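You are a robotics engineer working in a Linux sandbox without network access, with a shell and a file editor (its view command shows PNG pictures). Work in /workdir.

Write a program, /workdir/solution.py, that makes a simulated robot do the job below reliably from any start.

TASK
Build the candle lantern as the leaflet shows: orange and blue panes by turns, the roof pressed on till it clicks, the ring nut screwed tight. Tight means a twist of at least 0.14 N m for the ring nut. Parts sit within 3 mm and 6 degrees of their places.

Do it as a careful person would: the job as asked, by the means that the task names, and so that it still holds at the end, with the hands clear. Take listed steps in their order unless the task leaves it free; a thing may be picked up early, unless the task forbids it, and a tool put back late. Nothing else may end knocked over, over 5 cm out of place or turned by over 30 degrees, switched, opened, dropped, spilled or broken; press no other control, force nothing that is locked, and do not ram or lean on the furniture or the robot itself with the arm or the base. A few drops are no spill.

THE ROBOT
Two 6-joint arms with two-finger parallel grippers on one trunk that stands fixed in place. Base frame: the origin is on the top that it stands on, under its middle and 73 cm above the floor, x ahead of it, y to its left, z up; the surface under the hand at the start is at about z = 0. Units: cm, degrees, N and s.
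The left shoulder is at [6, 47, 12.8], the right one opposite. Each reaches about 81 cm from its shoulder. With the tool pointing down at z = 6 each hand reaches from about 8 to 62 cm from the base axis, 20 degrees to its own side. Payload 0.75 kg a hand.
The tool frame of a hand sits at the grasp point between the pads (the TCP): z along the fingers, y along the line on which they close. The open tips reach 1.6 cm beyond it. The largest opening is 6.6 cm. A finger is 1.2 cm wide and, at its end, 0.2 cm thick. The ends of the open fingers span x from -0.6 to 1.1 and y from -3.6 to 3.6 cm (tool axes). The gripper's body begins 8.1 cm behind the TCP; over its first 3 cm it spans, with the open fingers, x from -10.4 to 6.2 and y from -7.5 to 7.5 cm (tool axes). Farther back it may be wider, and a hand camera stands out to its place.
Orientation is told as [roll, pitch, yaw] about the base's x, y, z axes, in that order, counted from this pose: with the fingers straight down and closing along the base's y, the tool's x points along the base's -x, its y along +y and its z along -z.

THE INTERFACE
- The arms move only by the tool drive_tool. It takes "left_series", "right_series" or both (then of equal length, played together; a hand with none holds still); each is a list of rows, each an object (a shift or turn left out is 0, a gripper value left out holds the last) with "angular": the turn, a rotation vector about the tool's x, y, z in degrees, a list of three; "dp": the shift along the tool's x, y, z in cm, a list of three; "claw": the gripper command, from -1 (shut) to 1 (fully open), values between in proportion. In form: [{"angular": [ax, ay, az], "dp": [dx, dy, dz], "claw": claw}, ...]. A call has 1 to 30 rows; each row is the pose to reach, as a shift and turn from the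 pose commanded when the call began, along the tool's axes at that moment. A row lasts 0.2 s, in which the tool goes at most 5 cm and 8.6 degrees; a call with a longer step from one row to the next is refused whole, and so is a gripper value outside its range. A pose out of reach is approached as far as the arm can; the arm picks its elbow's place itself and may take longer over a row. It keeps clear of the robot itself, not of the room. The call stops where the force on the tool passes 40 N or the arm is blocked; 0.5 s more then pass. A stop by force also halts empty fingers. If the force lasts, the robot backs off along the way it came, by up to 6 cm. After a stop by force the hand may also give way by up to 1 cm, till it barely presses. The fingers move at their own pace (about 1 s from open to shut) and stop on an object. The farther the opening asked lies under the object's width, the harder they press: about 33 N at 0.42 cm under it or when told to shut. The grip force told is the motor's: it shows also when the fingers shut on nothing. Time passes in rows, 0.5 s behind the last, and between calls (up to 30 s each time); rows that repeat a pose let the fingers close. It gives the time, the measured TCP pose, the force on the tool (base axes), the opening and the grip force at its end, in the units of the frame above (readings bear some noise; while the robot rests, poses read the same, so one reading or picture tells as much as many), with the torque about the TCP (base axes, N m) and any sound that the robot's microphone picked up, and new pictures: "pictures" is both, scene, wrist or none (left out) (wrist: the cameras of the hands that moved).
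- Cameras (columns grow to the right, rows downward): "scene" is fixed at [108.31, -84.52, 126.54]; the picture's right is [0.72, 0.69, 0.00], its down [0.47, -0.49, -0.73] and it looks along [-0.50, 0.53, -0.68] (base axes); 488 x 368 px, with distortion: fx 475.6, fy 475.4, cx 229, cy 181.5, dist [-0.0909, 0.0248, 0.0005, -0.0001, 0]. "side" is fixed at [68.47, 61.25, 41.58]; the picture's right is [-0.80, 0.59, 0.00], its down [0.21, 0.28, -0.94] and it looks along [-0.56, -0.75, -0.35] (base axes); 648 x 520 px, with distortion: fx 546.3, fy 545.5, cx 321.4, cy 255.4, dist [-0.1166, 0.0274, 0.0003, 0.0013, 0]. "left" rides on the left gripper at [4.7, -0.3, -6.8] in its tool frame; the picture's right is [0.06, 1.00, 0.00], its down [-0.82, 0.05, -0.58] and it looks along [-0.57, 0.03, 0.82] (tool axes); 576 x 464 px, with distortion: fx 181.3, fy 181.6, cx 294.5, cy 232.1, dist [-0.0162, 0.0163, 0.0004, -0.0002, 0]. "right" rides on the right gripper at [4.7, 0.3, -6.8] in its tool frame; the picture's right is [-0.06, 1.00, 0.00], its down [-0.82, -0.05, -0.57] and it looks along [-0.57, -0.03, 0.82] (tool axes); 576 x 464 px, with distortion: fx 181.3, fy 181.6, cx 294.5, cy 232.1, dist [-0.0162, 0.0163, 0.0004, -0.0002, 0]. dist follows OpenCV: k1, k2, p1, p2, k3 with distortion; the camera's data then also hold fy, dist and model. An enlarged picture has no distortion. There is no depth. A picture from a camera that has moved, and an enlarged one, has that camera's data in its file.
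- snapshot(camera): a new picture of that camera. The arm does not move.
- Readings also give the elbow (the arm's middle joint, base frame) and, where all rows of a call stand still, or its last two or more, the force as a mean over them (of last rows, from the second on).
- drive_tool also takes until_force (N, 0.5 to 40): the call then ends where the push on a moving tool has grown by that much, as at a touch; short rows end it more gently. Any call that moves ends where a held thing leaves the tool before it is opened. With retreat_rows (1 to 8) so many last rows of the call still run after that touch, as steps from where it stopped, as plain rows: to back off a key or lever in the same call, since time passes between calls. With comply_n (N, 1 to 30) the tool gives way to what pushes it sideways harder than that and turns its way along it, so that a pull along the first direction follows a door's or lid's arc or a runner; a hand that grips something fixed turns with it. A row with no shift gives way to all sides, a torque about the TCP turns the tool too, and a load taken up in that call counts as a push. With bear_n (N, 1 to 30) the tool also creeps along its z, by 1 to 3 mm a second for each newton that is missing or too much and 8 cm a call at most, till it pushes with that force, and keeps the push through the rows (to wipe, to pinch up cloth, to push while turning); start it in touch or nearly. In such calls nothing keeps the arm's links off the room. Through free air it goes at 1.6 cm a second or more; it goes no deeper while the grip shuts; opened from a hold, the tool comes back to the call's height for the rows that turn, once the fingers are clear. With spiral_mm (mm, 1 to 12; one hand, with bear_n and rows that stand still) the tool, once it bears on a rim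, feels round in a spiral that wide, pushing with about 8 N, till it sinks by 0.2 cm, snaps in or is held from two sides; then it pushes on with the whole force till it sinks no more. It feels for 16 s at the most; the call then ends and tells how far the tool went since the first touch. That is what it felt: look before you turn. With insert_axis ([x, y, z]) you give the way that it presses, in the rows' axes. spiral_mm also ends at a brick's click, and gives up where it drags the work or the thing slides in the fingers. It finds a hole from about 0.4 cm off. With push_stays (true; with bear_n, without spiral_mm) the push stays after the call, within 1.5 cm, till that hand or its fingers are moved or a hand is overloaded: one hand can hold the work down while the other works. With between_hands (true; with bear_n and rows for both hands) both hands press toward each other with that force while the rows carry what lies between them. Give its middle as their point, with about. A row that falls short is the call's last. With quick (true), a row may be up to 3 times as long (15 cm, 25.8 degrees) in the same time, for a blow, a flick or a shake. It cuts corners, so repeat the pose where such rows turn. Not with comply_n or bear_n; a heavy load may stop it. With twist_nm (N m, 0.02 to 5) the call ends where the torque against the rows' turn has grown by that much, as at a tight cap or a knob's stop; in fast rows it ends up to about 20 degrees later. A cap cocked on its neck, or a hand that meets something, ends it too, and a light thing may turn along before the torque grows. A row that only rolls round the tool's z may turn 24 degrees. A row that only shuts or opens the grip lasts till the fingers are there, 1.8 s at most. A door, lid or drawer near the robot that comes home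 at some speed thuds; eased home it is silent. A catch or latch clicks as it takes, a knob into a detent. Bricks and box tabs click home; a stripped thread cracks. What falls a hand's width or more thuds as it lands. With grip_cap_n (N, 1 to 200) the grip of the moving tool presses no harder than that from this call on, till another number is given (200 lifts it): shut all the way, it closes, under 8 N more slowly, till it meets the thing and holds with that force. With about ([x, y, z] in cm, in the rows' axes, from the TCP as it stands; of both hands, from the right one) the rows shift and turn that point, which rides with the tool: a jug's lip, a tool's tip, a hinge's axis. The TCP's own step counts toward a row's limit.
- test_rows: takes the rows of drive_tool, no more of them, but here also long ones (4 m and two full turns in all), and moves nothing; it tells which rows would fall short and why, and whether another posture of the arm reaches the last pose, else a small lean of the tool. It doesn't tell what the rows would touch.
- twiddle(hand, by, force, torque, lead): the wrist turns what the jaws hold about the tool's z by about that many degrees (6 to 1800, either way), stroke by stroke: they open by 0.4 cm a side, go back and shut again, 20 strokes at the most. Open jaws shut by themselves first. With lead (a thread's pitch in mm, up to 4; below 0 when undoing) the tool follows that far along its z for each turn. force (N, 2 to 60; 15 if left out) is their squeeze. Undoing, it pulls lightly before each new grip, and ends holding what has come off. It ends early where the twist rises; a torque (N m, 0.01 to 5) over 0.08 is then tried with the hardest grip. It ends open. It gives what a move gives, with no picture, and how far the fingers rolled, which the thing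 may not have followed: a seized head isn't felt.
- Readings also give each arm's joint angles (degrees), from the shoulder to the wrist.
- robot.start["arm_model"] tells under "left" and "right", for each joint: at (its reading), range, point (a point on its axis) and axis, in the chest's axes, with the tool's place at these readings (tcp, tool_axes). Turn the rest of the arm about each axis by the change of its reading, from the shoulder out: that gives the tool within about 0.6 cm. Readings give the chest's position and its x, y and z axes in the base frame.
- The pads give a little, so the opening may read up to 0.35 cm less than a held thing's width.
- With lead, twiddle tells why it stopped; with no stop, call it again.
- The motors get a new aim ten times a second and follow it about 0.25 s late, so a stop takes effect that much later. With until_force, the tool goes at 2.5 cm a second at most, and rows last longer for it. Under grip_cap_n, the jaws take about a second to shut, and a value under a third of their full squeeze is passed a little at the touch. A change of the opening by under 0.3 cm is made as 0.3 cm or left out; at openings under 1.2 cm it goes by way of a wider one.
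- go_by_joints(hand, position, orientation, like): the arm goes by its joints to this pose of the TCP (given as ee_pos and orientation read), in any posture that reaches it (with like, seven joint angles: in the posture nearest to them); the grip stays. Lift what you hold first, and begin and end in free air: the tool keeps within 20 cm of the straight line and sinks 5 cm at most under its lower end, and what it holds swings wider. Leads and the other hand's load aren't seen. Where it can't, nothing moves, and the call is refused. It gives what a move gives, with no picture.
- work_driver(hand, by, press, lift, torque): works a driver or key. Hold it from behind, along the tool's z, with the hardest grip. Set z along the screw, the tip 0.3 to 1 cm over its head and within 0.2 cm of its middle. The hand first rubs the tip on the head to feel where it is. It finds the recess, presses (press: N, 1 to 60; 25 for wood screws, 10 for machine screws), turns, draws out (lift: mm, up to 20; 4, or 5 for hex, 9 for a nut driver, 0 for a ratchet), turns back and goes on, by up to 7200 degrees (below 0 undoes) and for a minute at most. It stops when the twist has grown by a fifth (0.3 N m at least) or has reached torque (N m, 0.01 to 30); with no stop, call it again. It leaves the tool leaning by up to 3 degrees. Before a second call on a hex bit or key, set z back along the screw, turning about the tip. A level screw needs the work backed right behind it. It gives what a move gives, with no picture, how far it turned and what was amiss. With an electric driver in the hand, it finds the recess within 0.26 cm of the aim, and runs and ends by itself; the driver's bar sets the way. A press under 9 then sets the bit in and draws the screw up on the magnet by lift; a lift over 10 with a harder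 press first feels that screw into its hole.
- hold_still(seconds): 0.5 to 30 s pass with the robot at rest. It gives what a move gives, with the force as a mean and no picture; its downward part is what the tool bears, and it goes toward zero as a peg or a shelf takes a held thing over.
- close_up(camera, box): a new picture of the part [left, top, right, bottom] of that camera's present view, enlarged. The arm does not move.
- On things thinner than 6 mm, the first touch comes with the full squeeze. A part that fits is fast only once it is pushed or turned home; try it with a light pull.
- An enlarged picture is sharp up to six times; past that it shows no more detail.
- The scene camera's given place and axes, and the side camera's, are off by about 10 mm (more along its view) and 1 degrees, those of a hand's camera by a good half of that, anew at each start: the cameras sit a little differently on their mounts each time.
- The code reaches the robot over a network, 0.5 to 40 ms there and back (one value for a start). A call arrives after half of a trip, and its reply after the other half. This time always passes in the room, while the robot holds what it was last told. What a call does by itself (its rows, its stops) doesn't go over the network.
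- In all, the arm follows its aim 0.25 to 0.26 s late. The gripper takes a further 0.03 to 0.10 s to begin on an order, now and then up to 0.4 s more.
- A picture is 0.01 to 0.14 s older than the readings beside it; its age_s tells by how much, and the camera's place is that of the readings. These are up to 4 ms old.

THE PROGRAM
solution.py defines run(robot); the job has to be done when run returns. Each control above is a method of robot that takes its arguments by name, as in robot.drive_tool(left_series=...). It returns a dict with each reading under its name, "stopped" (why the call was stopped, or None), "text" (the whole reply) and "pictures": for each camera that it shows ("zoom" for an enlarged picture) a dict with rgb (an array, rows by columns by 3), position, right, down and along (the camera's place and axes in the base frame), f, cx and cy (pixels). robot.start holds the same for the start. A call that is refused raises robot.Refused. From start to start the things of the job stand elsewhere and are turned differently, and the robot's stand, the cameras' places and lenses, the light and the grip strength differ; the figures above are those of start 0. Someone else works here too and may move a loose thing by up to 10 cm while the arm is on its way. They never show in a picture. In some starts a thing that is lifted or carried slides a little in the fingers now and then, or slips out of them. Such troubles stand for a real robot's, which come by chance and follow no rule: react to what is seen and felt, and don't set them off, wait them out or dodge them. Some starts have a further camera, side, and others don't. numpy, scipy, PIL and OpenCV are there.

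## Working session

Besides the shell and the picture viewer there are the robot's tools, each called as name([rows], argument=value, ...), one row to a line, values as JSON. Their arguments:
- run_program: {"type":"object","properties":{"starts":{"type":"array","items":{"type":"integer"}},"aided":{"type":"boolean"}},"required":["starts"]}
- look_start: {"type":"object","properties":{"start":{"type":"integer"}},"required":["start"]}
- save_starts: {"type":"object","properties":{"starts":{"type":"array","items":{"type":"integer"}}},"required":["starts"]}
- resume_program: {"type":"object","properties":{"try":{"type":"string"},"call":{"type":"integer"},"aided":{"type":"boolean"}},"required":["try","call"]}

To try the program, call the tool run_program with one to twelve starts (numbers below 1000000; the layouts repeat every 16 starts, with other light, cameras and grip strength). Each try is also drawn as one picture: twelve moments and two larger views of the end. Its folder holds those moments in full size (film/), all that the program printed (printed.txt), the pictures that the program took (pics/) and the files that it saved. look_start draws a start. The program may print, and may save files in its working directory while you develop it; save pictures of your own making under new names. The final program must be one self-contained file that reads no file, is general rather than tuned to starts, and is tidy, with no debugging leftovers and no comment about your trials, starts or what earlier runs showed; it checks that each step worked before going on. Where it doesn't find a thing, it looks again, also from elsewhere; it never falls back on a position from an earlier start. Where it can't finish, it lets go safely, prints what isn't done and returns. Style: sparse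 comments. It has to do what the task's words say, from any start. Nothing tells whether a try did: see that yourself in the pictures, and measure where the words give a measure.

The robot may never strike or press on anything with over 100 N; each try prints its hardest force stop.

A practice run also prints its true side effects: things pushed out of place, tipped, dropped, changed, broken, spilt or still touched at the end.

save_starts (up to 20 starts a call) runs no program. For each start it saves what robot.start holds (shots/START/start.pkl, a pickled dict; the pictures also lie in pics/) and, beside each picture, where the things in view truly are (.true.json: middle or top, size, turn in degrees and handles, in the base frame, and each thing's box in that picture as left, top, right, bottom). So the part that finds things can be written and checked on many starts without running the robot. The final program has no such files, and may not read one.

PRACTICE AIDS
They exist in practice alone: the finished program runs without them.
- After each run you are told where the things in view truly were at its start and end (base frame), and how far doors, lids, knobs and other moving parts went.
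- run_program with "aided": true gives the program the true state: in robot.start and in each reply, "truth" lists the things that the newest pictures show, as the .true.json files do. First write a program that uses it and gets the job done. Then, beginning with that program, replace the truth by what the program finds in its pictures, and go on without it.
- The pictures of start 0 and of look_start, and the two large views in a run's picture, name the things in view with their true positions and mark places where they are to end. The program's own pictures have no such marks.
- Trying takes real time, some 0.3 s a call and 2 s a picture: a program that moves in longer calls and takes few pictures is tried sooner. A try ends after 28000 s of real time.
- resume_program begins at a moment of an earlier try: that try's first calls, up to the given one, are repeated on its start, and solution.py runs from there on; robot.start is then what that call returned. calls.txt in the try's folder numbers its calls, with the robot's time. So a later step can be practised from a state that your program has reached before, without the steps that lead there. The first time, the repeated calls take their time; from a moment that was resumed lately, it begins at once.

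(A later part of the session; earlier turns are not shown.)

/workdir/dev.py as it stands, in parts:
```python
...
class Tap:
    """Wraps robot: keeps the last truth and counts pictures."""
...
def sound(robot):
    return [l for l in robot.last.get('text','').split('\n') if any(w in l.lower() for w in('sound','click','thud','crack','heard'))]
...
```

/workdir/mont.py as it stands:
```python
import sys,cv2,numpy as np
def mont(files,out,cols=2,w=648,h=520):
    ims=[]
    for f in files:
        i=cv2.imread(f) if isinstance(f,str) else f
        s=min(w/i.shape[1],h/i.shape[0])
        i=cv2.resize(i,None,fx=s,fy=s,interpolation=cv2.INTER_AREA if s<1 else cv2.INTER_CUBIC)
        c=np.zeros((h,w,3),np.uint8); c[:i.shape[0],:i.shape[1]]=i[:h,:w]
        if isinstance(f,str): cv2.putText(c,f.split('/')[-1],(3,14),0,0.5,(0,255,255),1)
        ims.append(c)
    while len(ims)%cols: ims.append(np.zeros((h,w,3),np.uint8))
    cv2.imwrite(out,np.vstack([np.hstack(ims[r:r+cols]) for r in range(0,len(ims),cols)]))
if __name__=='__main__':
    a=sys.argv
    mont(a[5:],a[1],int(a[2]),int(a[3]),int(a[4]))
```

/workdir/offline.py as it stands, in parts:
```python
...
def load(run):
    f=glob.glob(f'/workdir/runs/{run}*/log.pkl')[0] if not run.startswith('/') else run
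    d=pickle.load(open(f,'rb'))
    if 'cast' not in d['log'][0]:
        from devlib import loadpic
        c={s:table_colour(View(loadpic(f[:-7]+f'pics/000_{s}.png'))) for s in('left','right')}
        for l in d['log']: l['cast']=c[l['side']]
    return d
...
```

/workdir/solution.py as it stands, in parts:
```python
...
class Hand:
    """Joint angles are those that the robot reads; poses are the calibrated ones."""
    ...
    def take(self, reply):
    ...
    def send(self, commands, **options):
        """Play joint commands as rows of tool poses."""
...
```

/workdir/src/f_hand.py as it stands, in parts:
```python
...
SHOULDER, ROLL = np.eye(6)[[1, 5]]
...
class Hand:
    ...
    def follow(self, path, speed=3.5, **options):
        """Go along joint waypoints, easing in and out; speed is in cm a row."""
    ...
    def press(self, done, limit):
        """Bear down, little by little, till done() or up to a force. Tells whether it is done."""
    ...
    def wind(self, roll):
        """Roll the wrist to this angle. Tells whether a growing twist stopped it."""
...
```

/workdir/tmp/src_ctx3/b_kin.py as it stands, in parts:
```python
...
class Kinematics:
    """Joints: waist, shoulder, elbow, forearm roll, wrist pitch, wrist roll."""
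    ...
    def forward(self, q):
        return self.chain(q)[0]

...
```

View /workdir/runs/023_start23/film.png

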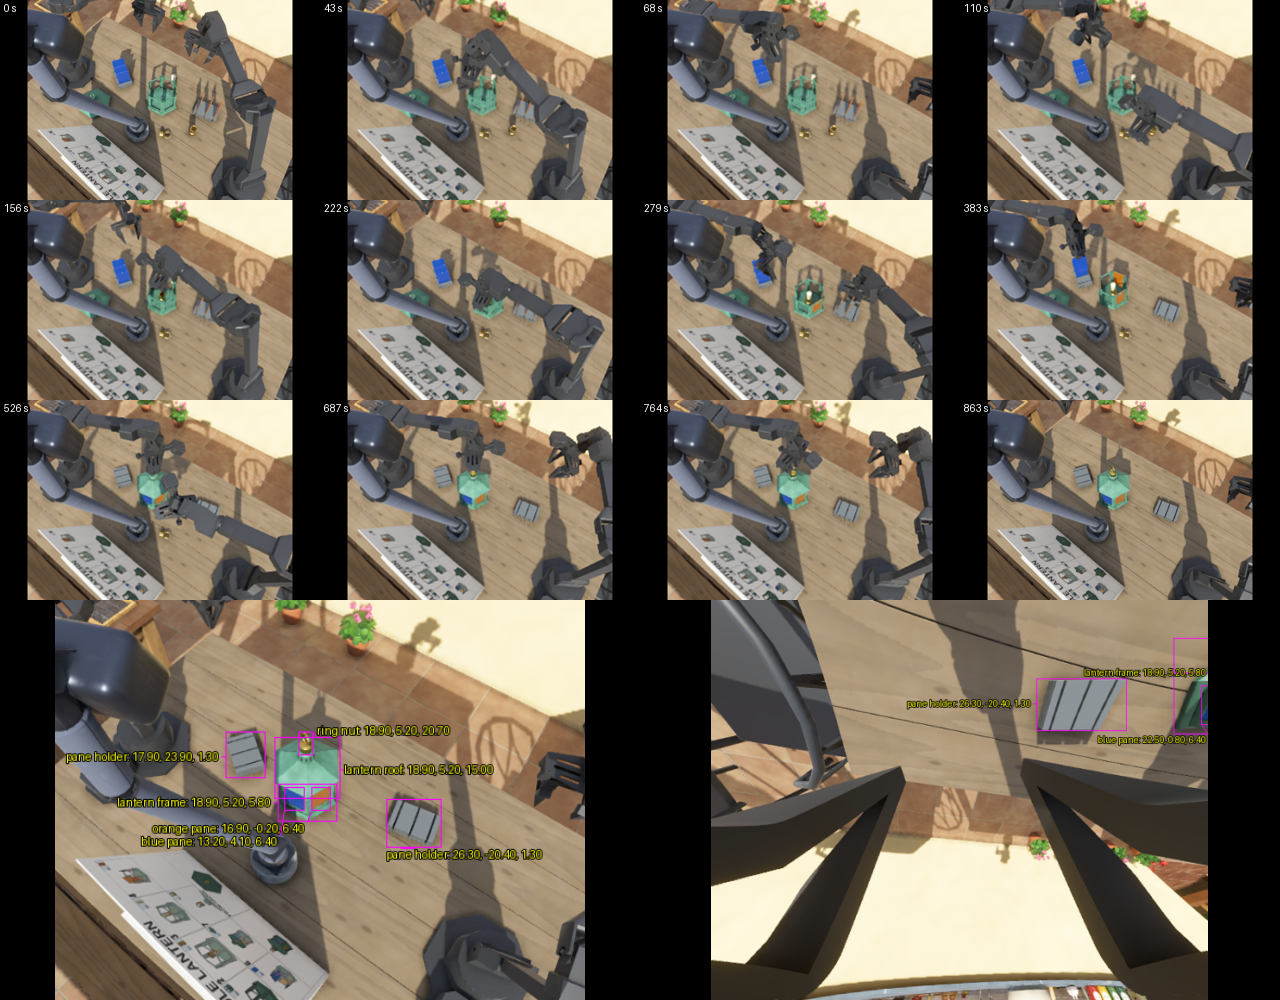

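```bash
cd /workdir && cat > tmp/tw.py <<'E'
import sys; sys.path.insert(0,'/workdir')
from offline import *
import glob
for dd in sorted(glob.glob('runs/%s_start*'%sys.argv[1])):
    d=load(dd[5:]); A=d['arm']
    st=[s for s in d['stat'] if s['ev']=='shut']; c0=st[-1]['call']
    rows=[a for a in A if a[6]>c0]; side=rows[0][0]; K=Kinematics((6,47*(1 if side=='left' else -1),12.8))
    print(dd[5:],side,'strokes',sum(s['name']=='ring nut' for s in st),'open',st[-1]['opening'])
    out=[]
    for s,aim,q,F,Tq,held,call,_ in rows:
        if s!=side: break
        out.append('%.1f/%.2f/%.0f'%(q[5],-Tq@K.forward(q)[:3,2],F[2]))
    print('   ',' '.join(out[:-3]))
    tr=d['log'][-1]['truth']; tr0=[l['truth'] for l in d['log'] if l['call']<c0][-1]
    g=lambda tr,n:[t['yaw'] for t in tr if t['name']==n]
    print('    frame',g(tr0,'lantern frame'),g(tr,'lantern frame'),'roof',g(tr0,'lantern roof'),g(tr,'lantern roof'))
E
python3 tmp/tw.py 023
```

```text
023_start16 left strokes 13 open 0.16
    20.8/-0.17/-0 20.3/-0.11/3 20.2/-0.18/9 20.6/-0.00/9 21.3/0.15/4 22.4/0.17/3 23.5/0.21/3 24.6/0.21/2 26.1/0.25/3 27.1/0.20/2 28.1/0.19/3 29.4/0.25/4 30.8/0.25/4 31.8/0.25/4 33.0/0.25/4 34.1/0.26/2 35.6/0.23/4 36.4/0.28/4 37.3/0.39/3
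    frame [88.0] [85.0] roof [89.0] [86.0]
023_start19 left strokes 14 open 0.35
    -15.0/0.02/1 -15.0/-0.01/2 -15.0/-0.01/11 -14.6/0.08/10 -13.7/0.22/5 -12.8/0.24/9 -11.4/0.26/6 -10.4/0.28/8 -9.2/0.28/6 -7.9/0.25/10 -6.5/0.25/6 -5.3/0.25/8 -4.6/0.25/2 -3.6/0.33/3 -2.7/0.55/9 -2.8/-0.01/-1
    frame [-4.0] [-4.0] roof [176.0] [175.0]
023_start21 left strokes 13 open 0.42
    21.0/-0.05/-0 20.8/0.04/2 20.8/0.09/10 21.3/0.07/8 22.3/0.15/10 23.4/0.17/0 24.3/0.21/3 25.3/0.18/0 26.8/0.22/2 27.6/0.27/2 28.9/0.27/0 30.2/0.29/0 31.4/0.30/10 32.7/0.30/-1 33.4/0.27/-0 35.0/0.30/-0 36.4/0.27/0 36.8/0.38/1 36.7/-0.01/0
    frame [92.0] [91.0] roof [152.0] [151.0]
023_start22 left strokes 13 open 0.39
    15.5/-0.08/0 15.4/0.03/4 15.3/0.05/9 15.8/0.06/3 16.9/0.12/3 18.1/0.19/3 19.0/0.24/-0 20.1/0.17/3 21.2/0.28/8 22.7/0.25/0 23.7/0.24/-0 24.8/0.31/4 26.1/0.27/3 27.2/0.28/3 28.3/0.25/2 29.9/0.26/2 30.8/0.29/3 32.4/0.25/2 32.9/0.32/-1 33.5/0.44/0 33.6/-0.02/-3
    frame [171.0] [170.0] roof [171.0] [171.0]
023_start23 left strokes 13 open 0.4
    24.9/0.04/-1 24.8/0.03/4 24.6/0.02/10 25.2/0.08/8 26.2/0.13/5 27.6/0.18/6 28.8/0.17/6 29.4/0.20/7 31.2/0.22/4 31.9/0.22/6 32.9/0.25/6 34.3/0.23/4 35.5/0.26/5 36.5/0.25/5 37.8/0.26/7 39.1/0.27/4 40.0/0.27/0 41.4/0.25/-0 42.6/0.27/6 43.4/0.36/7 43.6/0.02/-2
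    frame [-80.0] [-81.0] roof [160.0] [157.0]
023_start25 left strokes 13 open 0.39
    32.7/-0.05/0 32.2/-0.02/3 32.2/0.03/9 33.0/0.13/8 33.8/0.17/4 35.1/0.17/4 36.3/0.21/4 37.4/0.19/9 38.5/0.21/8 39.6/0.22/7 41.1/0.22/8 42.0/0.23/8 43.3/0.27/3 44.1/0.26/8 45.4/0.27/8 47.0/0.23/8 47.7/0.27/6 49.0/0.26/3 50.3/0.29/3 51.2/0.33/3 51.7/0.47/4 51.3/0.02/-1
    frame [75.0] [73.0] roof [75.0] [72.0]
023_start26 left strokes 13 open 0.41
    21.5/-0.07/0 21.5/-0.05/6 21.4/0.01/10 21.7/0.06/7 22.6/0.08/5 23.7/0.19/7 24.8/0.18/10 25.8/0.18/6 27.0/0.21/0 28.4/0.24/5 29.4/0.20/6 30.9/0.23/3 31.8/0.22/3 33.2/0.24/3 34.0/0.26/1 35.2/0.25/1 36.6/0.26/5 37.9/0.27/6 38.7/0.36/7
    frame [100.0] [97.0] roof [99.0] [96.0]
023_start27 left strokes 13 open 0.4
    14.4/-0.14/-0 14.2/-0.06/6 14.2/-0.07/9 14.4/-0.02/9 15.4/0.10/9 16.2/0.20/0 17.4/0.23/4 18.6/0.22/3 19.9/0.24/3 21.1/0.23/4 22.1/0.28/3 23.4/0.26/0 24.7/0.28/4 25.6/0.24/4 27.0/0.24/6 28.1/0.25/7 29.1/0.23/3 30.4/0.34/3 31.2/0.40/8
    frame [-147.0] [-147.0] roof [93.0] [93.0]
023_start28 left strokes 14 open 0.41
    18.9/-0.03/0 18.8/0.02/2 18.8/0.00/9 19.3/0.04/9 20.3/0.14/8 21.4/0.21/5 22.4/0.22/2 23.4/0.24/2 24.9/0.24/1 25.7/0.22/9 27.1/0.27/3 27.9/0.28/2 29.2/0.25/-0 30.4/0.26/2 31.6/0.28/1 32.9/0.25/0 34.2/0.26/9 35.2/0.33/0 35.7/0.45/0 35.8/0.01/-2
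    frame [172.0] [171.0] roof [112.0] [111.0]
023_start29 left strokes 13 open 0.4
    30.0/-0.04/2 29.7/-0.04/2 29.7/0.02/8 29.6/0.02/11 30.2/0.12/2 31.2/0.18/3 32.3/0.16/2 33.6/0.21/9 34.9/0.19/5 35.9/0.20/12 37.0/0.24/8 38.4/0.26/9 39.4/0.27/9 40.7/0.26/6 41.5/0.24/10 42.7/0.26/12 43.8/0.30/11 45.3/0.27/6 46.5/0.28/10 47.5/0.38/2
    frame [-70.0] [-72.0] roof [109.0] [107.0]
023_start30 left strokes 13 open 0.1
    -4.9/-0.14/0 -5.0/-0.10/8 -4.9/-0.08/9 -4.6/0.03/10 -3.8/0.15/6 -2.8/0.16/4 -1.6/0.20/6 -0.3/0.22/6 0.8/0.22/6 1.9/0.20/2 2.9/0.23/6 4.4/0.23/6 5.1/0.26/2 6.2/0.27/5 7.8/0.25/6 9.0/0.23/7 9.8/0.29/-0 10.9/0.25/0 12.5/0.26/3 13.1/0.34/-0 12.4/-0.03/-2
    frame [-87.0] [-89.0] roof [94.0] [91.0]
023_start31 left strokes 13 open 0.38
    1.0/-0.01/1 1.0/0.02/9 0.9/0.05/10 1.7/0.10/9 2.7/0.16/6 3.7/0.17/1 4.8/0.20/2 6.1/0.15/1 7.2/0.20/1 8.2/0.18/1 9.4/0.20/6 10.6/0.19/2 11.8/0.23/2 13.1/0.28/2 13.9/0.26/1 15.3/0.22/-0 16.7/0.31/1 17.5/0.24/2 18.8/0.27/9 20.1/0.38/6 20.2/-0.03/-2
    frame [-59.0] [-59.0] roof [121.0] [121.0]
```

```bash
cd /workdir && cat > tmp/replay.py <<'E'
import sys; sys.path.insert(0,'/workdir')
from dev import *
def show(robot,tag):
    r=robot.close_up(camera='scene',box=[100,60,400,300])
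    print(tag,[(t['name'][-5:],t['centre'],t['foot_top_z'][0],t['yaw'],t['tilt']) for t in r['truth'] if t['name'] in('lantern roof','lantern frame','ring nut')])
def bare(robot,side):
    h=Hand.__new__(Hand); h.robot=robot; h.side=side; h.sign=1 if side=='left' else -1
    h.arm=Kinematics((6,47*h.sign,12.8)); h.q=None; h.heard=''; h.held=None; h.stand=lambda q:setattr(h,'q',q); h.take(robot.start); h.aim=h.q
    return h
def run(robot):
    robot=Tap(robot); A=pickle.load(open('/workdir/runs/023_start23/log.pkl','rb'))['arm']
    print(sound(robot)); show(robot,'start')
    h=bare(robot,'left'); h.claw=-1.0
    for side,aim,q,F,Tq,held,call,_ in A:
        if 516<call<=535:
            h.send([aim]*(3 if call<519 else 2)); print(call,'%.1f %.1f %.2f'%(h.q[5],q[5],h.twist),h.force,h.torque,h.opening,sound(robot))
            if call in(520,526,532,535): show(robot,call)
E
cp tmp/replay.py solution.py
```

```text
(no output)
```

resume_program(try="023_start23", call=516, aided=true)

```text
start 23: the program ran to its end; ended at 849 s after 24 calls; force stops 0; side effects: lamp eye is still touched; picture: runs/024_start23/film.png
truly, at the start (base frame, cm): lantern frame middle [19.0, 0.2, 5.8], turned -83.0 degrees; candle holder middle [13.8, -20.1, 2.6], turned -16.0 degrees; short candle middle [31.1, 1.8, 2.9], turned -155.0 degrees; orange pane middle [27.1, -24.2, 5.6], turned -170.0 degrees; orange pane middle [26.4, -20.2, 5.6], turned -170.0 degrees; orange pane middle [25.7, -16.3, 5.6], turned -170.0 degrees; blue pane middle [15.7, 20.4, 5.6], turned 147.0 degrees; blue pane middle [17.9, 23.8, 5.6], turned 147.0 degrees; blue pane middle [20.1, 27.1, 5.6], turned 147.0 degrees; lantern roof middle [-1.3, 25.5, 4.2], turned 92.0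 degrees; ring nut middle [5.6, -11.2, 1.4], turned 26.0 degrees; pane holder middle [26.4, -20.1, 1.3], turned 100.0 degrees; pane holder middle [17.8, 23.7, 1.3], turned 57.0 degrees
truly, at the end (base frame, cm): lantern frame middle [18.9, 5.2, 5.8], turned -81.0 degrees; candle holder middle [18.9, 5.1, 4.0], turned 21.0 degrees; short candle middle [18.9, 5.2, 7.7], turned -51.0 degrees; orange pane middle [16.9, -0.2, 6.4], turned -20.0 degrees; orange pane middle [24.5, 6.1, 6.4], turned -80.0 degrees; orange pane middle [15.2, 9.5, 6.4], turned -140.0 degrees; blue pane middle [22.5, 0.8, 6.4], turned 39.0 degrees; blue pane middle [20.9, 10.5, 6.4], turned 159.0 degrees; blue pane middle [13.2, 4.1, 6.4], turned 100.0 degrees; lantern roof middle [18.9, 5.1, 15.0], turned 157.0 degrees; ring nut middle [18.9, 5.1, 20.7], turned 67.0 degrees; pane holder middle [26.3, -20.4, 1.3], turned 101.0 degrees; pane holder middle [17.9, 23.9, 1.3], turned 56.0 degrees; leaflet middle [-20.9, -2.0, 13.3], turned 87.0 degrees
[]
start [('frame', [18.9, 5.2, 5.8], 0.0, -80.0, 0), (' roof', [18.9, 5.2, 15.0], 10.8, 158.0, 0), ('g nut', [18.9, 5.2, 20.7], 18.2, 82.0, 0)]
517 24.8 24.8 0.02 [ 0.2 -1.9  4.5] [0.16 0.06 0.03] 0.4 []
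518 24.6 24.6 0.09 [ 0.4 -1.7 10. ] [0.23 0.1  0.1 ] 0.4 []
519 25.3 25.2 0.13 [-0.3 -1.4  8. ] [0.18 0.   0.14] 0.4 []
520 26.1 26.2 0.18 [ 0.  -0.8  8.3] [ 0.19 -0.01  0.19] 0.4 []
520 [('frame', [18.9, 5.2, 5.8], 0.0, -80.0, 0), (' roof', [18.9, 5.1, 15.0], 10.8, 158.0, 0), ('g nut', [18.9, 5.1, 20.7], 18.2, 82.0, 0)]
521 27.5 27.6 0.16 [-1.5  1.8  5.9] [0.14 0.02 0.17] 0.4 []
522 28.5 28.8 0.17 [-0.6 -1.2  5.6] [0.06 0.07 0.17] 0.4 []
523 29.5 29.4 0.21 [ 1.2 -0.9  9.3] [ 0.14 -0.02  0.22] 0.4 []
524 30.6 31.2 0.21 [-0.9 -2.5  7.2] [0.07 0.06 0.21] 0.4 []
525 32.2 31.9 0.25 [-0.3 -0.9  6.6] [0.05 0.08 0.25] 0.4 []
526 33.2 32.9 0.22 [-0.3 -0.7  8.9] [0.15 0.04 0.23] 0.4 []
526 [('frame', [18.9, 5.2, 5.8], 0.0, -80.0, 0), (' roof', [18.9, 5.1, 15.0], 10.8, 158.0, 0), ('g nut', [18.9, 5.1, 20.7], 18.2, 76.0, 0)]
527 34.3 34.3 0.26 [-0.8 -1.1  5.8] [0.01 0.04 0.26] 0.4 []
528 35.2 35.5 0.22 [-0.6 -0.5  5.7] [0.03 0.03 0.22] 0.4 []
529 36.6 36.5 0.28 [-1.  -2.   6.3] [0.07 0.1  0.28] 0.4 []
530 37.7 37.8 0.28 [-0.7 -1.2  8.2] [0.15 0.03 0.29] 0.4 []
531 39.1 39.1 0.29 [-1.  -0.4  7.3] [-0.01  0.11  0.29] 0.4 []
532 40.0 40.0 0.28 [-0.2 -1.6  6.6] [0.04 0.09 0.28] 0.4 []
532 [('frame', [18.9, 5.2, 5.8], 0.0, -80.0, 0), (' roof', [18.9, 5.1, 15.0], 10.8, 157.0, 0), ('g nut', [18.9, 5.1, 20.7], 18.2, 70.0, 0)]
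533 41.3 41.4 0.28 [-0.3 -2.2  6.7] [0.06 0.07 0.28] 0.4 []
534 42.5 42.6 0.26 [-0.3  0.3  6.3] [0.08 0.13 0.26] 0.4 []
535 43.3 43.4 0.39 [-0.6 -1.8  6. ] [0.05 0.16 0.39] 0.4 []
535 [('frame', [18.9, 5.2, 5.8], 0.0, -81.0, 0), (' roof', [18.9, 5.1, 15.0], 10.8, 157.0, 0), ('g nut', [18.9, 5.1, 20.7], 18.2, 67.0, 0)]
```

```bash
cd /workdir && cat > solution.py <<'E'
def run(robot):
    print([l for l in robot.start['text'].splitlines() if 'heard' in l])
    r=robot.close_up(camera='scene',box=[100,60,400,300])
    print([(t['name'][-5:],t['centre'],t['foot_top_z'][0],t['yaw'],t['tilt']) for t in r['truth'] if t['name'] in('lantern roof','lantern frame','ring nut')])
E
```

```text
(no output)
```

resume_program(try="023_start23", call=452, aided=true)

```text
start 23: the program ran to its end; ended at 693 s after 1 calls; force stops 0; side effects: lamp eye is still touched; picture: runs/025_start23/film.png
truly, at the start (base frame, cm): lantern frame middle [19.0, 0.2, 5.8], turned -83.0 degrees; candle holder middle [13.8, -20.1, 2.6], turned -16.0 degrees; short candle middle [31.1, 1.8, 2.9], turned -155.0 degrees; orange pane middle [27.1, -24.2, 5.6], turned -170.0 degrees; orange pane middle [26.4, -20.2, 5.6], turned -170.0 degrees; orange pane middle [25.7, -16.3, 5.6], turned -170.0 degrees; blue pane middle [15.7, 20.4, 5.6], turned 147.0 degrees; blue pane middle [17.9, 23.8, 5.6], turned 147.0 degrees; blue pane middle [20.1, 27.1, 5.6], turned 147.0 degrees; lantern roof middle [-1.3, 25.5, 4.2], turned 92.0 degrees; ring nut middle [5.6, -11.2, 1.4], turned 26.0 degrees; pane holder middle [26.4, -20.1, 1.3], turned 100.0 degrees; pane holder middle [17.8, 23.7, 1.3], turned 57.0 degrees
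truly, at the end (base frame, cm): lantern frame middle [18.9, 5.1, 5.8], turned -80.0 degrees; candle holder middle [19.0, 5.2, 4.0], turned 23.0 degrees; short candle middle [19.0, 5.2, 7.7], turned -50.0 degrees; orange pane middle [16.9, -0.2, 6.4], turned -20.0 degrees; orange pane middle [24.6, 6.1, 6.4], turned -80.0 degrees; orange pane middle [15.3, 9.6, 6.4], turned -140.0 degrees; blue pane middle [22.6, 0.7, 6.4], turned 40.0 degrees; blue pane middle [21.0, 10.5, 6.4], turned 160.0 degrees; blue pane middle [13.3, 4.1, 6.4], turned 100.0 degrees; lantern roof middle [18.9, 5.1, 14.9], turned 160.0 degrees; ring nut middle [18.9, 5.1, 20.9], turned 160.0 degrees; pane holder middle [26.3, -20.4, 1.3], turned 101.0 degrees; pane holder middle [17.9, 23.9, 1.3], turned 56.0 degrees; leaflet middle [-20.9, -2.0, 13.3], turned 87.0 degrees
[]
[('frame', [18.9, 5.1, 5.8], 0.0, -80.0, 0), (' roof', [18.9, 5.1, 14.9], 10.7, 160.0, 0), ('g nut', [18.9, 5.1, 20.9], 18.4, 160.0, 0)]
```

resume_program(try="023_start23", call=480, aided=true)

```text
start 23: the program ran to its end; ended at 749 s after 1 calls; force stops 0; side effects: lamp eye is still touched; picture: runs/026_start23/film.png
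truly, at the start (base frame, cm): lantern frame middle [19.0, 0.2, 5.8], turned -83.0 degrees; candle holder middle [13.8, -20.1, 2.6], turned -16.0 degrees; short candle middle [31.1, 1.8, 2.9], turned -155.0 degrees; orange pane middle [27.1, -24.2, 5.6], turned -170.0 degrees; orange pane middle [26.4, -20.2, 5.6], turned -170.0 degrees; orange pane middle [25.7, -16.3, 5.6], turned -170.0 degrees; blue pane middle [15.7, 20.4, 5.6], turned 147.0 degrees; blue pane middle [17.9, 23.8, 5.6], turned 147.0 degrees; blue pane middle [20.1, 27.1, 5.6], turned 147.0 degrees; lantern roof middle [-1.3, 25.5, 4.2], turned 92.0 degrees; ring nut middle [5.6, -11.2, 1.4], turned 26.0 degrees; pane holder middle [26.4, -20.1, 1.3], turned 100.0 degrees; pane holder middle [17.8, 23.7, 1.3], turned 57.0 degrees
truly, at the end (base frame, cm): lantern frame middle [18.9, 5.1, 5.8], turned -81.0 degrees; orange pane middle [16.8, -0.2, 6.4], turned -21.0 degrees; orange pane middle [24.5, 6.1, 6.4], turned -81.0 degrees; blue pane middle [22.4, 0.7, 6.4], turned 39.0 degrees; blue pane middle [13.2, 4.2, 6.4], turned 99.0 degrees; lantern roof middle [18.9, 5.3, 14.9], turned 159.0 degrees; ring nut middle [18.9, 5.3, 20.8], turned 125.0 degrees; pane holder middle [26.3, -20.4, 1.3], turned 101.0 degrees; pane holder middle [17.9, 23.9, 1.3], turned 56.0 degrees; leaflet middle [-20.9, -2.0, 13.3], turned 87.0 degrees
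[]
[('frame', [18.9, 5.1, 5.8], 0.0, -81.0, 0), (' roof', [18.9, 5.3, 14.9], 10.7, 159.0, 0), ('g nut', [18.9, 5.3, 20.8], 18.4, 125.0, 0)]
```

resume_program(try="023_start23", call=465, aided=true)

```text
start 23: the program ran to its end; ended at 718 s after 1 calls; force stops 0; side effects: none; picture: runs/027_start23/film.png
truly, at the start (base frame, cm): lantern frame middle [19.0, 0.2, 5.8], turned -83.0 degrees; candle holder middle [13.8, -20.1, 2.6], turned -16.0 degrees; short candle middle [31.1, 1.8, 2.9], turned -155.0 degrees; orange pane middle [27.1, -24.2, 5.6], turned -170.0 degrees; orange pane middle [26.4, -20.2, 5.6], turned -170.0 degrees; orange pane middle [25.7, -16.3, 5.6], turned -170.0 degrees; blue pane middle [15.7, 20.4, 5.6], turned 147.0 degrees; blue pane middle [17.9, 23.8, 5.6], turned 147.0 degrees; blue pane middle [20.1, 27.1, 5.6], turned 147.0 degrees; lantern roof middle [-1.3, 25.5, 4.2], turned 92.0 degrees; ring nut middle [5.6, -11.2, 1.4], turned 26.0 degrees; pane holder middle [26.4, -20.1, 1.3], turned 100.0 degrees; pane holder middle [17.8, 23.7, 1.3], turned 57.0 degrees
truly, at the end (base frame, cm): lantern frame middle [18.9, 5.1, 5.8], turned -81.0 degrees; orange pane middle [16.8, -0.2, 6.4], turned -21.0 degrees; orange pane middle [24.5, 6.1, 6.4], turned -81.0 degrees; blue pane middle [22.4, 0.7, 6.4], turned 39.0 degrees; blue pane middle [13.2, 4.2, 6.4], turned 99.0 degrees; lantern roof middle [18.9, 5.1, 14.9], turned 160.0 degrees; ring nut middle [18.9, 5.1, 20.9], turned -48.0 degrees; pane holder middle [26.3, -20.4, 1.3], turned 101.0 degrees; pane holder middle [17.9, 23.9, 1.3], turned 56.0 degrees; leaflet middle [-20.9, -2.0, 13.3], turned 87.0 degrees
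[]
[('frame', [18.9, 5.1, 5.8], 0.0, -81.0, 0), (' roof', [18.9, 5.1, 14.9], 10.7, 160.0, 0), ('g nut', [18.9, 5.1, 20.9], 18.4, -48.0, 0)]
```

```bash
cd /workdir; python3 - <<'E'
import pickle,numpy as np
np.set_printoptions(suppress=True,linewidth=200,precision=2)
L=pickle.load(open('runs/023_start23/log.pkl','rb'))
print([(s['call'],s['opening']) for s in L['stat'] if s['ev']=='shut' and s['name']=='ring nut'])
for a in L['arm']:
    if 448<=a[6]<=482: print(a[6],'%.0f'%a[2][5],a[3],a[4])
E
```

```text
[(371, 2.53), (388, 0.4), (420, 0.4), (429, 0.4), (441, 0.4), (451, 0.1), (461, 0.4), (471, 0.4), (480, 0.1), (489, 0.1), (498, 0.1), (507, 0.4), (515, 0.4)]
448 -20 [ 0.  -0.2  1. ] [0.11 0.01 0.01]
449 -20 [ 0.2 -0.6  0.4] [-0.06 -0.02 -0.01]
450 -20 [ 1.1 -1.7  0.3] [ 0.02 -0.01  0.  ]
451 -20 [ 0.4 -1.2  0.6] [-0.01 -0.01 -0.04]
453 160 [-1.2  4.2  0.3] [0.1  0.14 0.04]
454 160 [-1.   1.4 -2.5] [-0.08  0.01  0.01]
455 160 [-0.4  1.7 -2. ] [-0.07  0.02 -0.02]
457 -20 [ 0.2  0.5 -1.1] [-0.11 -0.02  0.01]
458 -20 [-1.   4.5 -1.4] [-0.07 -0.01  0.02]
459 -20 [-0.8  3.1 -3.1] [-0.1   0.02 -0.05]
460 -20 [ 0.6  2.2 -0.6] [-0.08 -0.04  0.  ]
461 -20 [-0.7  1.6  0.9] [-0.11 -0.02 -0.01]
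463 159 [ 1.7 -4.9  0.7] [ 0.03 -0.01  0.02]
464 160 [ 0.4 -0.5 -0.9] [0.02 0.02 0.03]
465 160 [-0.4 -1.2  1. ] [ 0.03  0.05 -0.02]
467 -20 [ 1.  -1.   0.4] [ 0.01  0.01 -0.02]
468 -20 [ 1.5 -3.1  2.6] [ 0.13 -0.03  0.03]
469 -20 [ 0.  -1.6  0.6] [ 0.08  0.   -0.04]
470 -21 [ 0.4 -0.2 -0.1] [-0.09  0.   -0.04]
471 -21 [ 1.3 -1.5  1.4] [-0.01  0.01  0.02]
473 160 [ 0.1  0.  -0.9] [ 0.04 -0.04  0.05]
474 160 [-0.1  1.6 -1.1] [-0.08  0.01  0.  ]
475 160 [-0.2  0.6 -1.3] [-0.07 -0.01 -0.01]
477 -20 [ 1.1 -1.9  0.3] [0.   0.   0.04]
478 -20 [ 1.9 -3.4  3.8] [0.01 0.03 0.02]
479 -20 [-0.6  1.4  0.3] [-0.22 -0.11  0.04]
480 -20 [ 0.1  1.2 -0.8] [-0.19 -0.1   0.01]
482 160 [ 0.5 -0.6  1.3] [0.05 0.07 0.07]
```

```bash
cd /workdir && cat > tmp/replay.py <<'E'
import sys; sys.path.insert(0,'/workdir')
from dev import *
def show(robot,tag):
    r=robot.close_up(camera='scene',box=[100,60,400,300])
    print(tag,[(t['name'][-5:],t['centre'],t['foot_top_z'][0],t['yaw'],t['tilt']) for t in r['truth'] if t['name'] in('lantern roof','lantern frame','ring nut')])
def bare(robot,side):
    h=Hand.__new__(Hand); h.robot=robot; h.side=side; h.sign=1 if side=='left' else -1
    h.arm=Kinematics((6,47*h.sign,12.8)); h.q=None; h.heard=''; h.held=None; h.stand=lambda q:setattr(h,'q',q); h.take(robot.start); h.aim=h.q
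    return h
def run(robot):
    robot=Tap(robot); L=pickle.load(open('/workdir/runs/023_start23/log.pkl','rb')); A={a[6]:a for a in L['arm']}
    shuts=[s['call'] for s in L['stat'] if s['ev']=='shut']
    first=[]
    for c in shuts:
        while c-1 in A and np.allclose(A[c-1][1],A[c][1]): c-=1
        first.append(c)
    h=bare(robot,'left'); h.claw=4.6/3.3-1; h.aim=A[465][1]; wound=False
    for c in sorted(A):
        if 465<c<=485:
            _,aim,q,F,Tq,_,_,_=A[c]
            if c in first: h.claw=-1.0
            if wound: h.claw=4.6/3.3-1; wound=False
            h.heard=''
            if aim[5]-h.aim[5]>90: h.wind(160); wound=True; tag='wind'
            elif aim[5]-h.aim[5]<-90: h.follow([h.q-180*ROLL]); tag='back'
            else: h.send([aim]*2); tag='send %.1f'%h.claw
            print(c,tag,(h.q-q).round(1),h.force,h.torque,h.opening,h.heard)
            if c in(471,473,477,480): show(robot,c)
E
cp tmp/replay.py solution.py
```

```text
(no output)
```

resume_program(try="023_start23", call=465, aided=true)

```text
start 23: the program ran to its end; ended at 759 s after 23 calls; force stops 0; side effects: none; picture: runs/028_start23/film.png
truly, at the start (base frame, cm): lantern frame middle [19.0, 0.2, 5.8], turned -83.0 degrees; candle holder middle [13.8, -20.1, 2.6], turned -16.0 degrees; short candle middle [31.1, 1.8, 2.9], turned -155.0 degrees; orange pane middle [27.1, -24.2, 5.6], turned -170.0 degrees; orange pane middle [26.4, -20.2, 5.6], turned -170.0 degrees; orange pane middle [25.7, -16.3, 5.6], turned -170.0 degrees; blue pane middle [15.7, 20.4, 5.6], turned 147.0 degrees; blue pane middle [17.9, 23.8, 5.6], turned 147.0 degrees; blue pane middle [20.1, 27.1, 5.6], turned 147.0 degrees; lantern roof middle [-1.3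, 25.5, 4.2], turned 92.0 degrees; ring nut middle [5.6, -11.2, 1.4], turned 26.0 degrees; pane holder middle [26.4, -20.1, 1.3], turned 100.0 degrees; pane holder middle [17.8, 23.7, 1.3], turned 57.0 degrees
truly, at the end (base frame, cm): lantern frame middle [18.8, 5.2, 5.8], turned -81.0 degrees; orange pane middle [16.6, -0.1, 6.4], turned -21.0 degrees; orange pane middle [24.4, 6.1, 6.4], turned -81.0 degrees; blue pane middle [22.3, 0.7, 6.4], turned 39.0 degrees; blue pane middle [13.2, 4.3, 6.4], turned 99.0 degrees; lantern roof middle [18.8, 5.2, 14.9], turned 159.0 degrees; ring nut middle [18.8, 5.2, 20.8], turned -49.0 degrees; pane holder middle [26.3, -20.4, 1.3], turned 101.0 degrees; pane holder middle [17.9, 23.9, 1.3], turned 56.0 degrees; leaflet middle [-20.9, -2.0, 13.3], turned 87.0 degrees
467 back [ 0.  -0.   0.  -0.   0.1 -0. ] [-0.6  2.9 -1.8] [-0.08 -0.03  0.04] 4.54 
468 send 0.4 [ 0.  -0.1  0.  -0.   0.2 -0.1] [ 1.2 -5.2  1.6] [0.1 0.  0. ] 4.54 
469 send 0.4 [-0.   0.  -0.1  0.1 -0.   0.2] [ 0.2 -2.1  0.7] [ 0.1   0.03 -0.02] 4.54 
470 send -1.0 [ 0.1  0.  -0.   0.1 -0.2  0.1] [ 0.9 -1.5  3.1] [-0.02  0.09 -0.02] 0.38 
471 send -1.0 [ 0.1  0.  -0.   0.1 -0.2  0.1] [ 0.5 -3.5  3.5] [ 0.06  0.02 -0.02] 0.38 
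471 [('frame', [18.9, 5.1, 5.8], 0.0, -81.0, 0), (' roof', [18.9, 5.1, 14.9], 10.7, 160.0, 0), ('g nut', [18.9, 5.1, 20.9], 18.4, -54.0, 0)]
473 wind [-0.   0.  -0.  -0.1  0.2 -0.2] [-0.9  3.3 -0.1] [ 0.04 -0.04  0.04] 0.38 
473 [('frame', [18.9, 5.1, 5.8], 0.0, -81.0, 0), (' roof', [18.9, 5.1, 14.9], 10.7, 160.0, 0), ('g nut', [18.9, 5.1, 20.8], 18.3, 126.0, 0)]
474 send 0.4 [-0.   0.   0.   0.1  0.  -0.1] [-0.5  1.8 -1.8] [-0.14 -0.01  0.  ] 4.64 
475 send 0.4 [-0.   0.   0.   0.1  0.  -0.1] [-0.4  1.1 -1.8] [-0.14  0.    0.02] 4.64 
477 back [-0.1  0.   0.   0.1  0.2 -0.4] [-0.9  3.  -2.6] [-0.13 -0.06  0.02] 4.64 
477 [('frame', [18.9, 5.1, 5.8], 0.0, -81.0, 0), (' roof', [18.9, 5.1, 14.9], 10.7, 160.0, 0), ('g nut', [18.9, 5.1, 20.8], 18.3, 126.0, 0)]
478 send -1.0 [-0.   0.   0.1 -0.2  0.1 -0. ] [-0.8  2.9 -0.5] [-0.1  -0.05  0.03] 0.4 
479 send -1.0 [ 0.   0.1  0.2 -0.3  0.2  0. ] [-1.   1.9 -0.5] [-0.08 -0.05 -0.02] 0.4 
480 send -1.0 [ 0.   0.1  0.2 -0.3  0.2  0. ] [-1.9  1.9  0.3] [-0.13 -0.08  0.06] 0.4 
480 [('frame', [18.9, 5.1, 5.8], 0.0, -81.0, 0), (' roof', [18.9, 5.1, 14.9], 10.7, 160.0, 0), ('g nut', [18.9, 5.1, 20.8], 18.3, 124.0, 0)]
482 wind [-0.   0.1  0.1  0.1 -0.2 -0.1] [ 0.1 -3.7  1.4] [0.21 0.01 0.03] 0.4 
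483 send 0.4 [-0.   0.2 -0.2  0.  -0.1 -0.3] [-0.2  0.3 -1. ] [-0.09  0.   -0.02] 4.54 
484 send 0.4 [-0.   0.2 -0.   0.  -0.2 -0.3] [ 0.7 -0.3  0.5] [-0.13 -0.02 -0.01] 4.54
```

```bash
cd /workdir && cat > solution.py <<'E'
def run(robot):
    print([l for l in robot.start['text'].splitlines() if 'heard' in l],robot.start['left_grip_width'])
    r=robot.close_up(camera='scene',box=[100,60,400,300])
    print([(t['name'][-5:],t['centre'],t['foot_top_z'][0],t['yaw'],t['tilt']) for t in r['truth'] if t['name'] in('lantern roof','lantern frame','ring nut')])
E
```

```text
(no output)
```

resume_program(try="023_start23", call=478, aided=true)

```text
start 23: the program ran to its end; ended at 747 s after 1 calls; force stops 0; side effects: lamp eye is still touched; picture: runs/029_start23/film.png
truly, at the start (base frame, cm): lantern frame middle [19.0, 0.2, 5.8], turned -83.0 degrees; candle holder middle [13.8, -20.1, 2.6], turned -16.0 degrees; short candle middle [31.1, 1.8, 2.9], turned -155.0 degrees; orange pane middle [27.1, -24.2, 5.6], turned -170.0 degrees; orange pane middle [26.4, -20.2, 5.6], turned -170.0 degrees; orange pane middle [25.7, -16.3, 5.6], turned -170.0 degrees; blue pane middle [15.7, 20.4, 5.6], turned 147.0 degrees; blue pane middle [17.9, 23.8, 5.6], turned 147.0 degrees; blue pane middle [20.1, 27.1, 5.6], turned 147.0 degrees; lantern roof middle [-1.3, 25.5, 4.2], turned 92.0 degrees; ring nut middle [5.6, -11.2, 1.4], turned 26.0 degrees; pane holder middle [26.4, -20.1, 1.3], turned 100.0 degrees; pane holder middle [17.8, 23.7, 1.3], turned 57.0 degrees
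truly, at the end (base frame, cm): lantern frame middle [18.9, 5.1, 5.8], turned -81.0 degrees; orange pane middle [16.8, -0.2, 6.4], turned -21.0 degrees; orange pane middle [24.5, 6.1, 6.4], turned -81.0 degrees; blue pane middle [22.4, 0.7, 6.4], turned 39.0 degrees; blue pane middle [13.2, 4.2, 6.4], turned 99.0 degrees; lantern roof middle [18.9, 5.1, 14.9], turned 160.0 degrees; ring nut middle [18.9, 5.1, 20.8], turned 123.0 degrees; pane holder middle [26.3, -20.4, 1.3], turned 101.0 degrees; pane holder middle [17.9, 23.9, 1.3], turned 56.0 degrees; leaflet middle [-20.9, -2.0, 13.3], turned 87.0 degrees
[] 0.34
[('frame', [18.9, 5.1, 5.8], 0.0, -81.0, 0), (' roof', [18.9, 5.1, 14.9], 10.7, 160.0, 0), ('g nut', [18.9, 5.1, 20.8], 18.3, 123.0, 0)]
```

```bash
cd /workdir
cat > tmp/gh.py <<'E'
import sys; sys.path.insert(0,'/workdir')
from offline import *
import glob
pts=[]
for dd in sorted(glob.glob('runs/%s_start*'%sys.argv[1])):
    d=load(dd[5:]); A={a[6]:a for a in d['arm']}
    st=[s for s in d['stat'] if s['ev']=='shut' and s['name']=='ring nut']
    last=[s['call'] for s in d['stat'] if s['ev']=='measure'][-1]; st=[s for s in st if s['call']>last]
    out=[]
    for k,s in enumerate(st):
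        side,aim,q=A[s['call']][:3]; off,_,_,base=d['cal'][side]; T=base@Kinematics((6,47*(1 if side=='left' else -1),12.8)).forward(q+off)
        out.append('%.2f:%.2f'%(T[2,3]-18.1-0.05*(len(st)-1-k),s['opening']))
    c0=[s['call'] for s in d['stat'] if s['ev']=='measure' and s['name']=='roof'][-1]
    F=[round(A[c][3][2]) for c in range(c0,c0+16) if c in A]
    print(dd[9:],' '.join(out)); print('      roof',F[:int(np.argmax(F))+2], 'pane openings',[s['opening'] for s in d['stat'] if s['ev']=='shut' and 'pane' in s['name']])
E
python3 tmp/gh.py 023
```

```text
start16 4.06:0.12 4.08:0.12 4.03:0.12 3.94:0.35 3.84:0.39 4.01:0.12 3.99:0.12 3.83:0.43 3.94:0.35 4.12:0.12 4.18:0.16
      roof [7, 12, 18, 18, 21, -2] pane openings [0.2, 0.2, 0.2, 0.2, 0.2, 0.2]
start19 3.85:0.39 3.84:0.39 3.85:0.39 3.76:0.43 3.69:0.43 3.68:0.39 3.74:0.39 3.82:0.35 3.85:0.39 3.91:0.39 4.02:0.12 3.92:0.35
      roof [10, 15, 18, 19, 22, -3] pane openings [0.2, 0.2, 0.2, 0.2, 0.2, 0.2]
start21 4.12:0.11 4.17:0.11 4.11:0.11 4.14:0.11 4.11:0.11 4.25:0.14 4.09:0.11 4.13:0.11 3.86:0.42 3.99:0.39 3.83:0.42
      roof [4, 12, 15, 17, 20, 21, -1] pane openings [0.2, 0.2, 0.2, 0.2, 0.2, 0.2]
start22 3.77:0.42 3.86:0.42 3.61:0.42 3.70:0.42 3.83:0.42 3.91:0.39 3.85:0.39 4.07:0.12 3.88:0.36 3.75:0.42 3.81:0.39
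      roof [3, 11, 17, 19, 21, -3] pane openings [0.18, 0.18, 0.18, 0.18, 0.18, 0.18]
start23 3.77:0.40 3.84:0.40 3.83:0.40 4.08:0.10 3.90:0.40 3.78:0.40 4.11:0.10 4.09:0.10 4.09:0.10 3.86:0.40 3.86:0.40
      roof [6, 14, 15, 18, 22, -1] pane openings [0.19, 0.19, 0.19, 0.19, 0.19, 0.19]
start25 3.86:0.34 3.78:0.42 3.94:0.39 3.89:0.39 4.10:0.11 3.81:0.42 4.11:0.11 4.10:0.11 3.86:0.42 3.71:0.42 3.89:0.39
      roof [4, 12, 17, 18, 20, -1] pane openings [0.2, 0.2, 0.2, 0.2, 0.2, 0.2]
start26 3.94:0.41 3.93:0.35 4.14:0.09 3.87:0.41 3.80:0.41 3.83:0.41 3.95:0.38 3.79:0.41 3.84:0.38 4.12:0.12 3.70:0.41
      roof [8, 12, 16, 18, 20, 25, -2] pane openings [0.2, 0.2, 0.2, 0.2, 0.2, 0.2]
start27 3.73:0.40 3.76:0.40 3.74:0.40 3.74:0.40 3.70:0.40 3.71:0.40 3.74:0.40 3.76:0.40 3.82:0.40 3.69:0.40 3.69:0.40
      roof [6, 15, 18, 19, 22, 26, -2] pane openings [0.18, 0.18, 0.18, 0.18, 0.18, 0.18]
start28 3.81:0.41 3.90:0.33 3.80:0.41 3.86:0.41 3.77:0.41 4.09:0.11 4.09:0.11 3.71:0.41 3.81:0.41 3.81:0.41 3.85:0.41
      roof [3, 7, 16, 18, 20, 24, -3] pane openings [0.18, 0.18, 0.18, 0.18, 0.18, 0.18]
start29 3.81:0.40 4.08:0.11 3.88:0.40 3.59:0.43 3.98:0.36 3.91:0.38 3.90:0.36 4.02:0.36 4.04:0.38 3.79:0.41 3.86:0.40
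      roof [11, 14, 16, 18, 20, -1] pane openings [0.19, 0.19, 0.19, 0.19, 0.19, 0.19]
start30 3.86:0.39 4.07:0.10 4.04:0.10 3.95:0.36 4.10:0.10 3.89:0.39 3.78:0.42 3.93:0.39 3.93:0.39 3.89:0.42 4.07:0.10
      roof [5, 11, 16, 19, 21, -1] pane openings [0.18, 0.18, 0.18, 0.18, 0.18, 0.18]
start31 3.75:0.38 3.67:0.42 3.67:0.42 3.62:0.43 3.73:0.40 3.79:0.38 3.85:0.40 3.92:0.38 3.90:0.38 3.61:0.42 3.87:0.38
      roof [11, 15, 19, 20, 22, -1] pane openings [0.19, 0.19, 0.19, 0.19, 0.19, 0.19]
```

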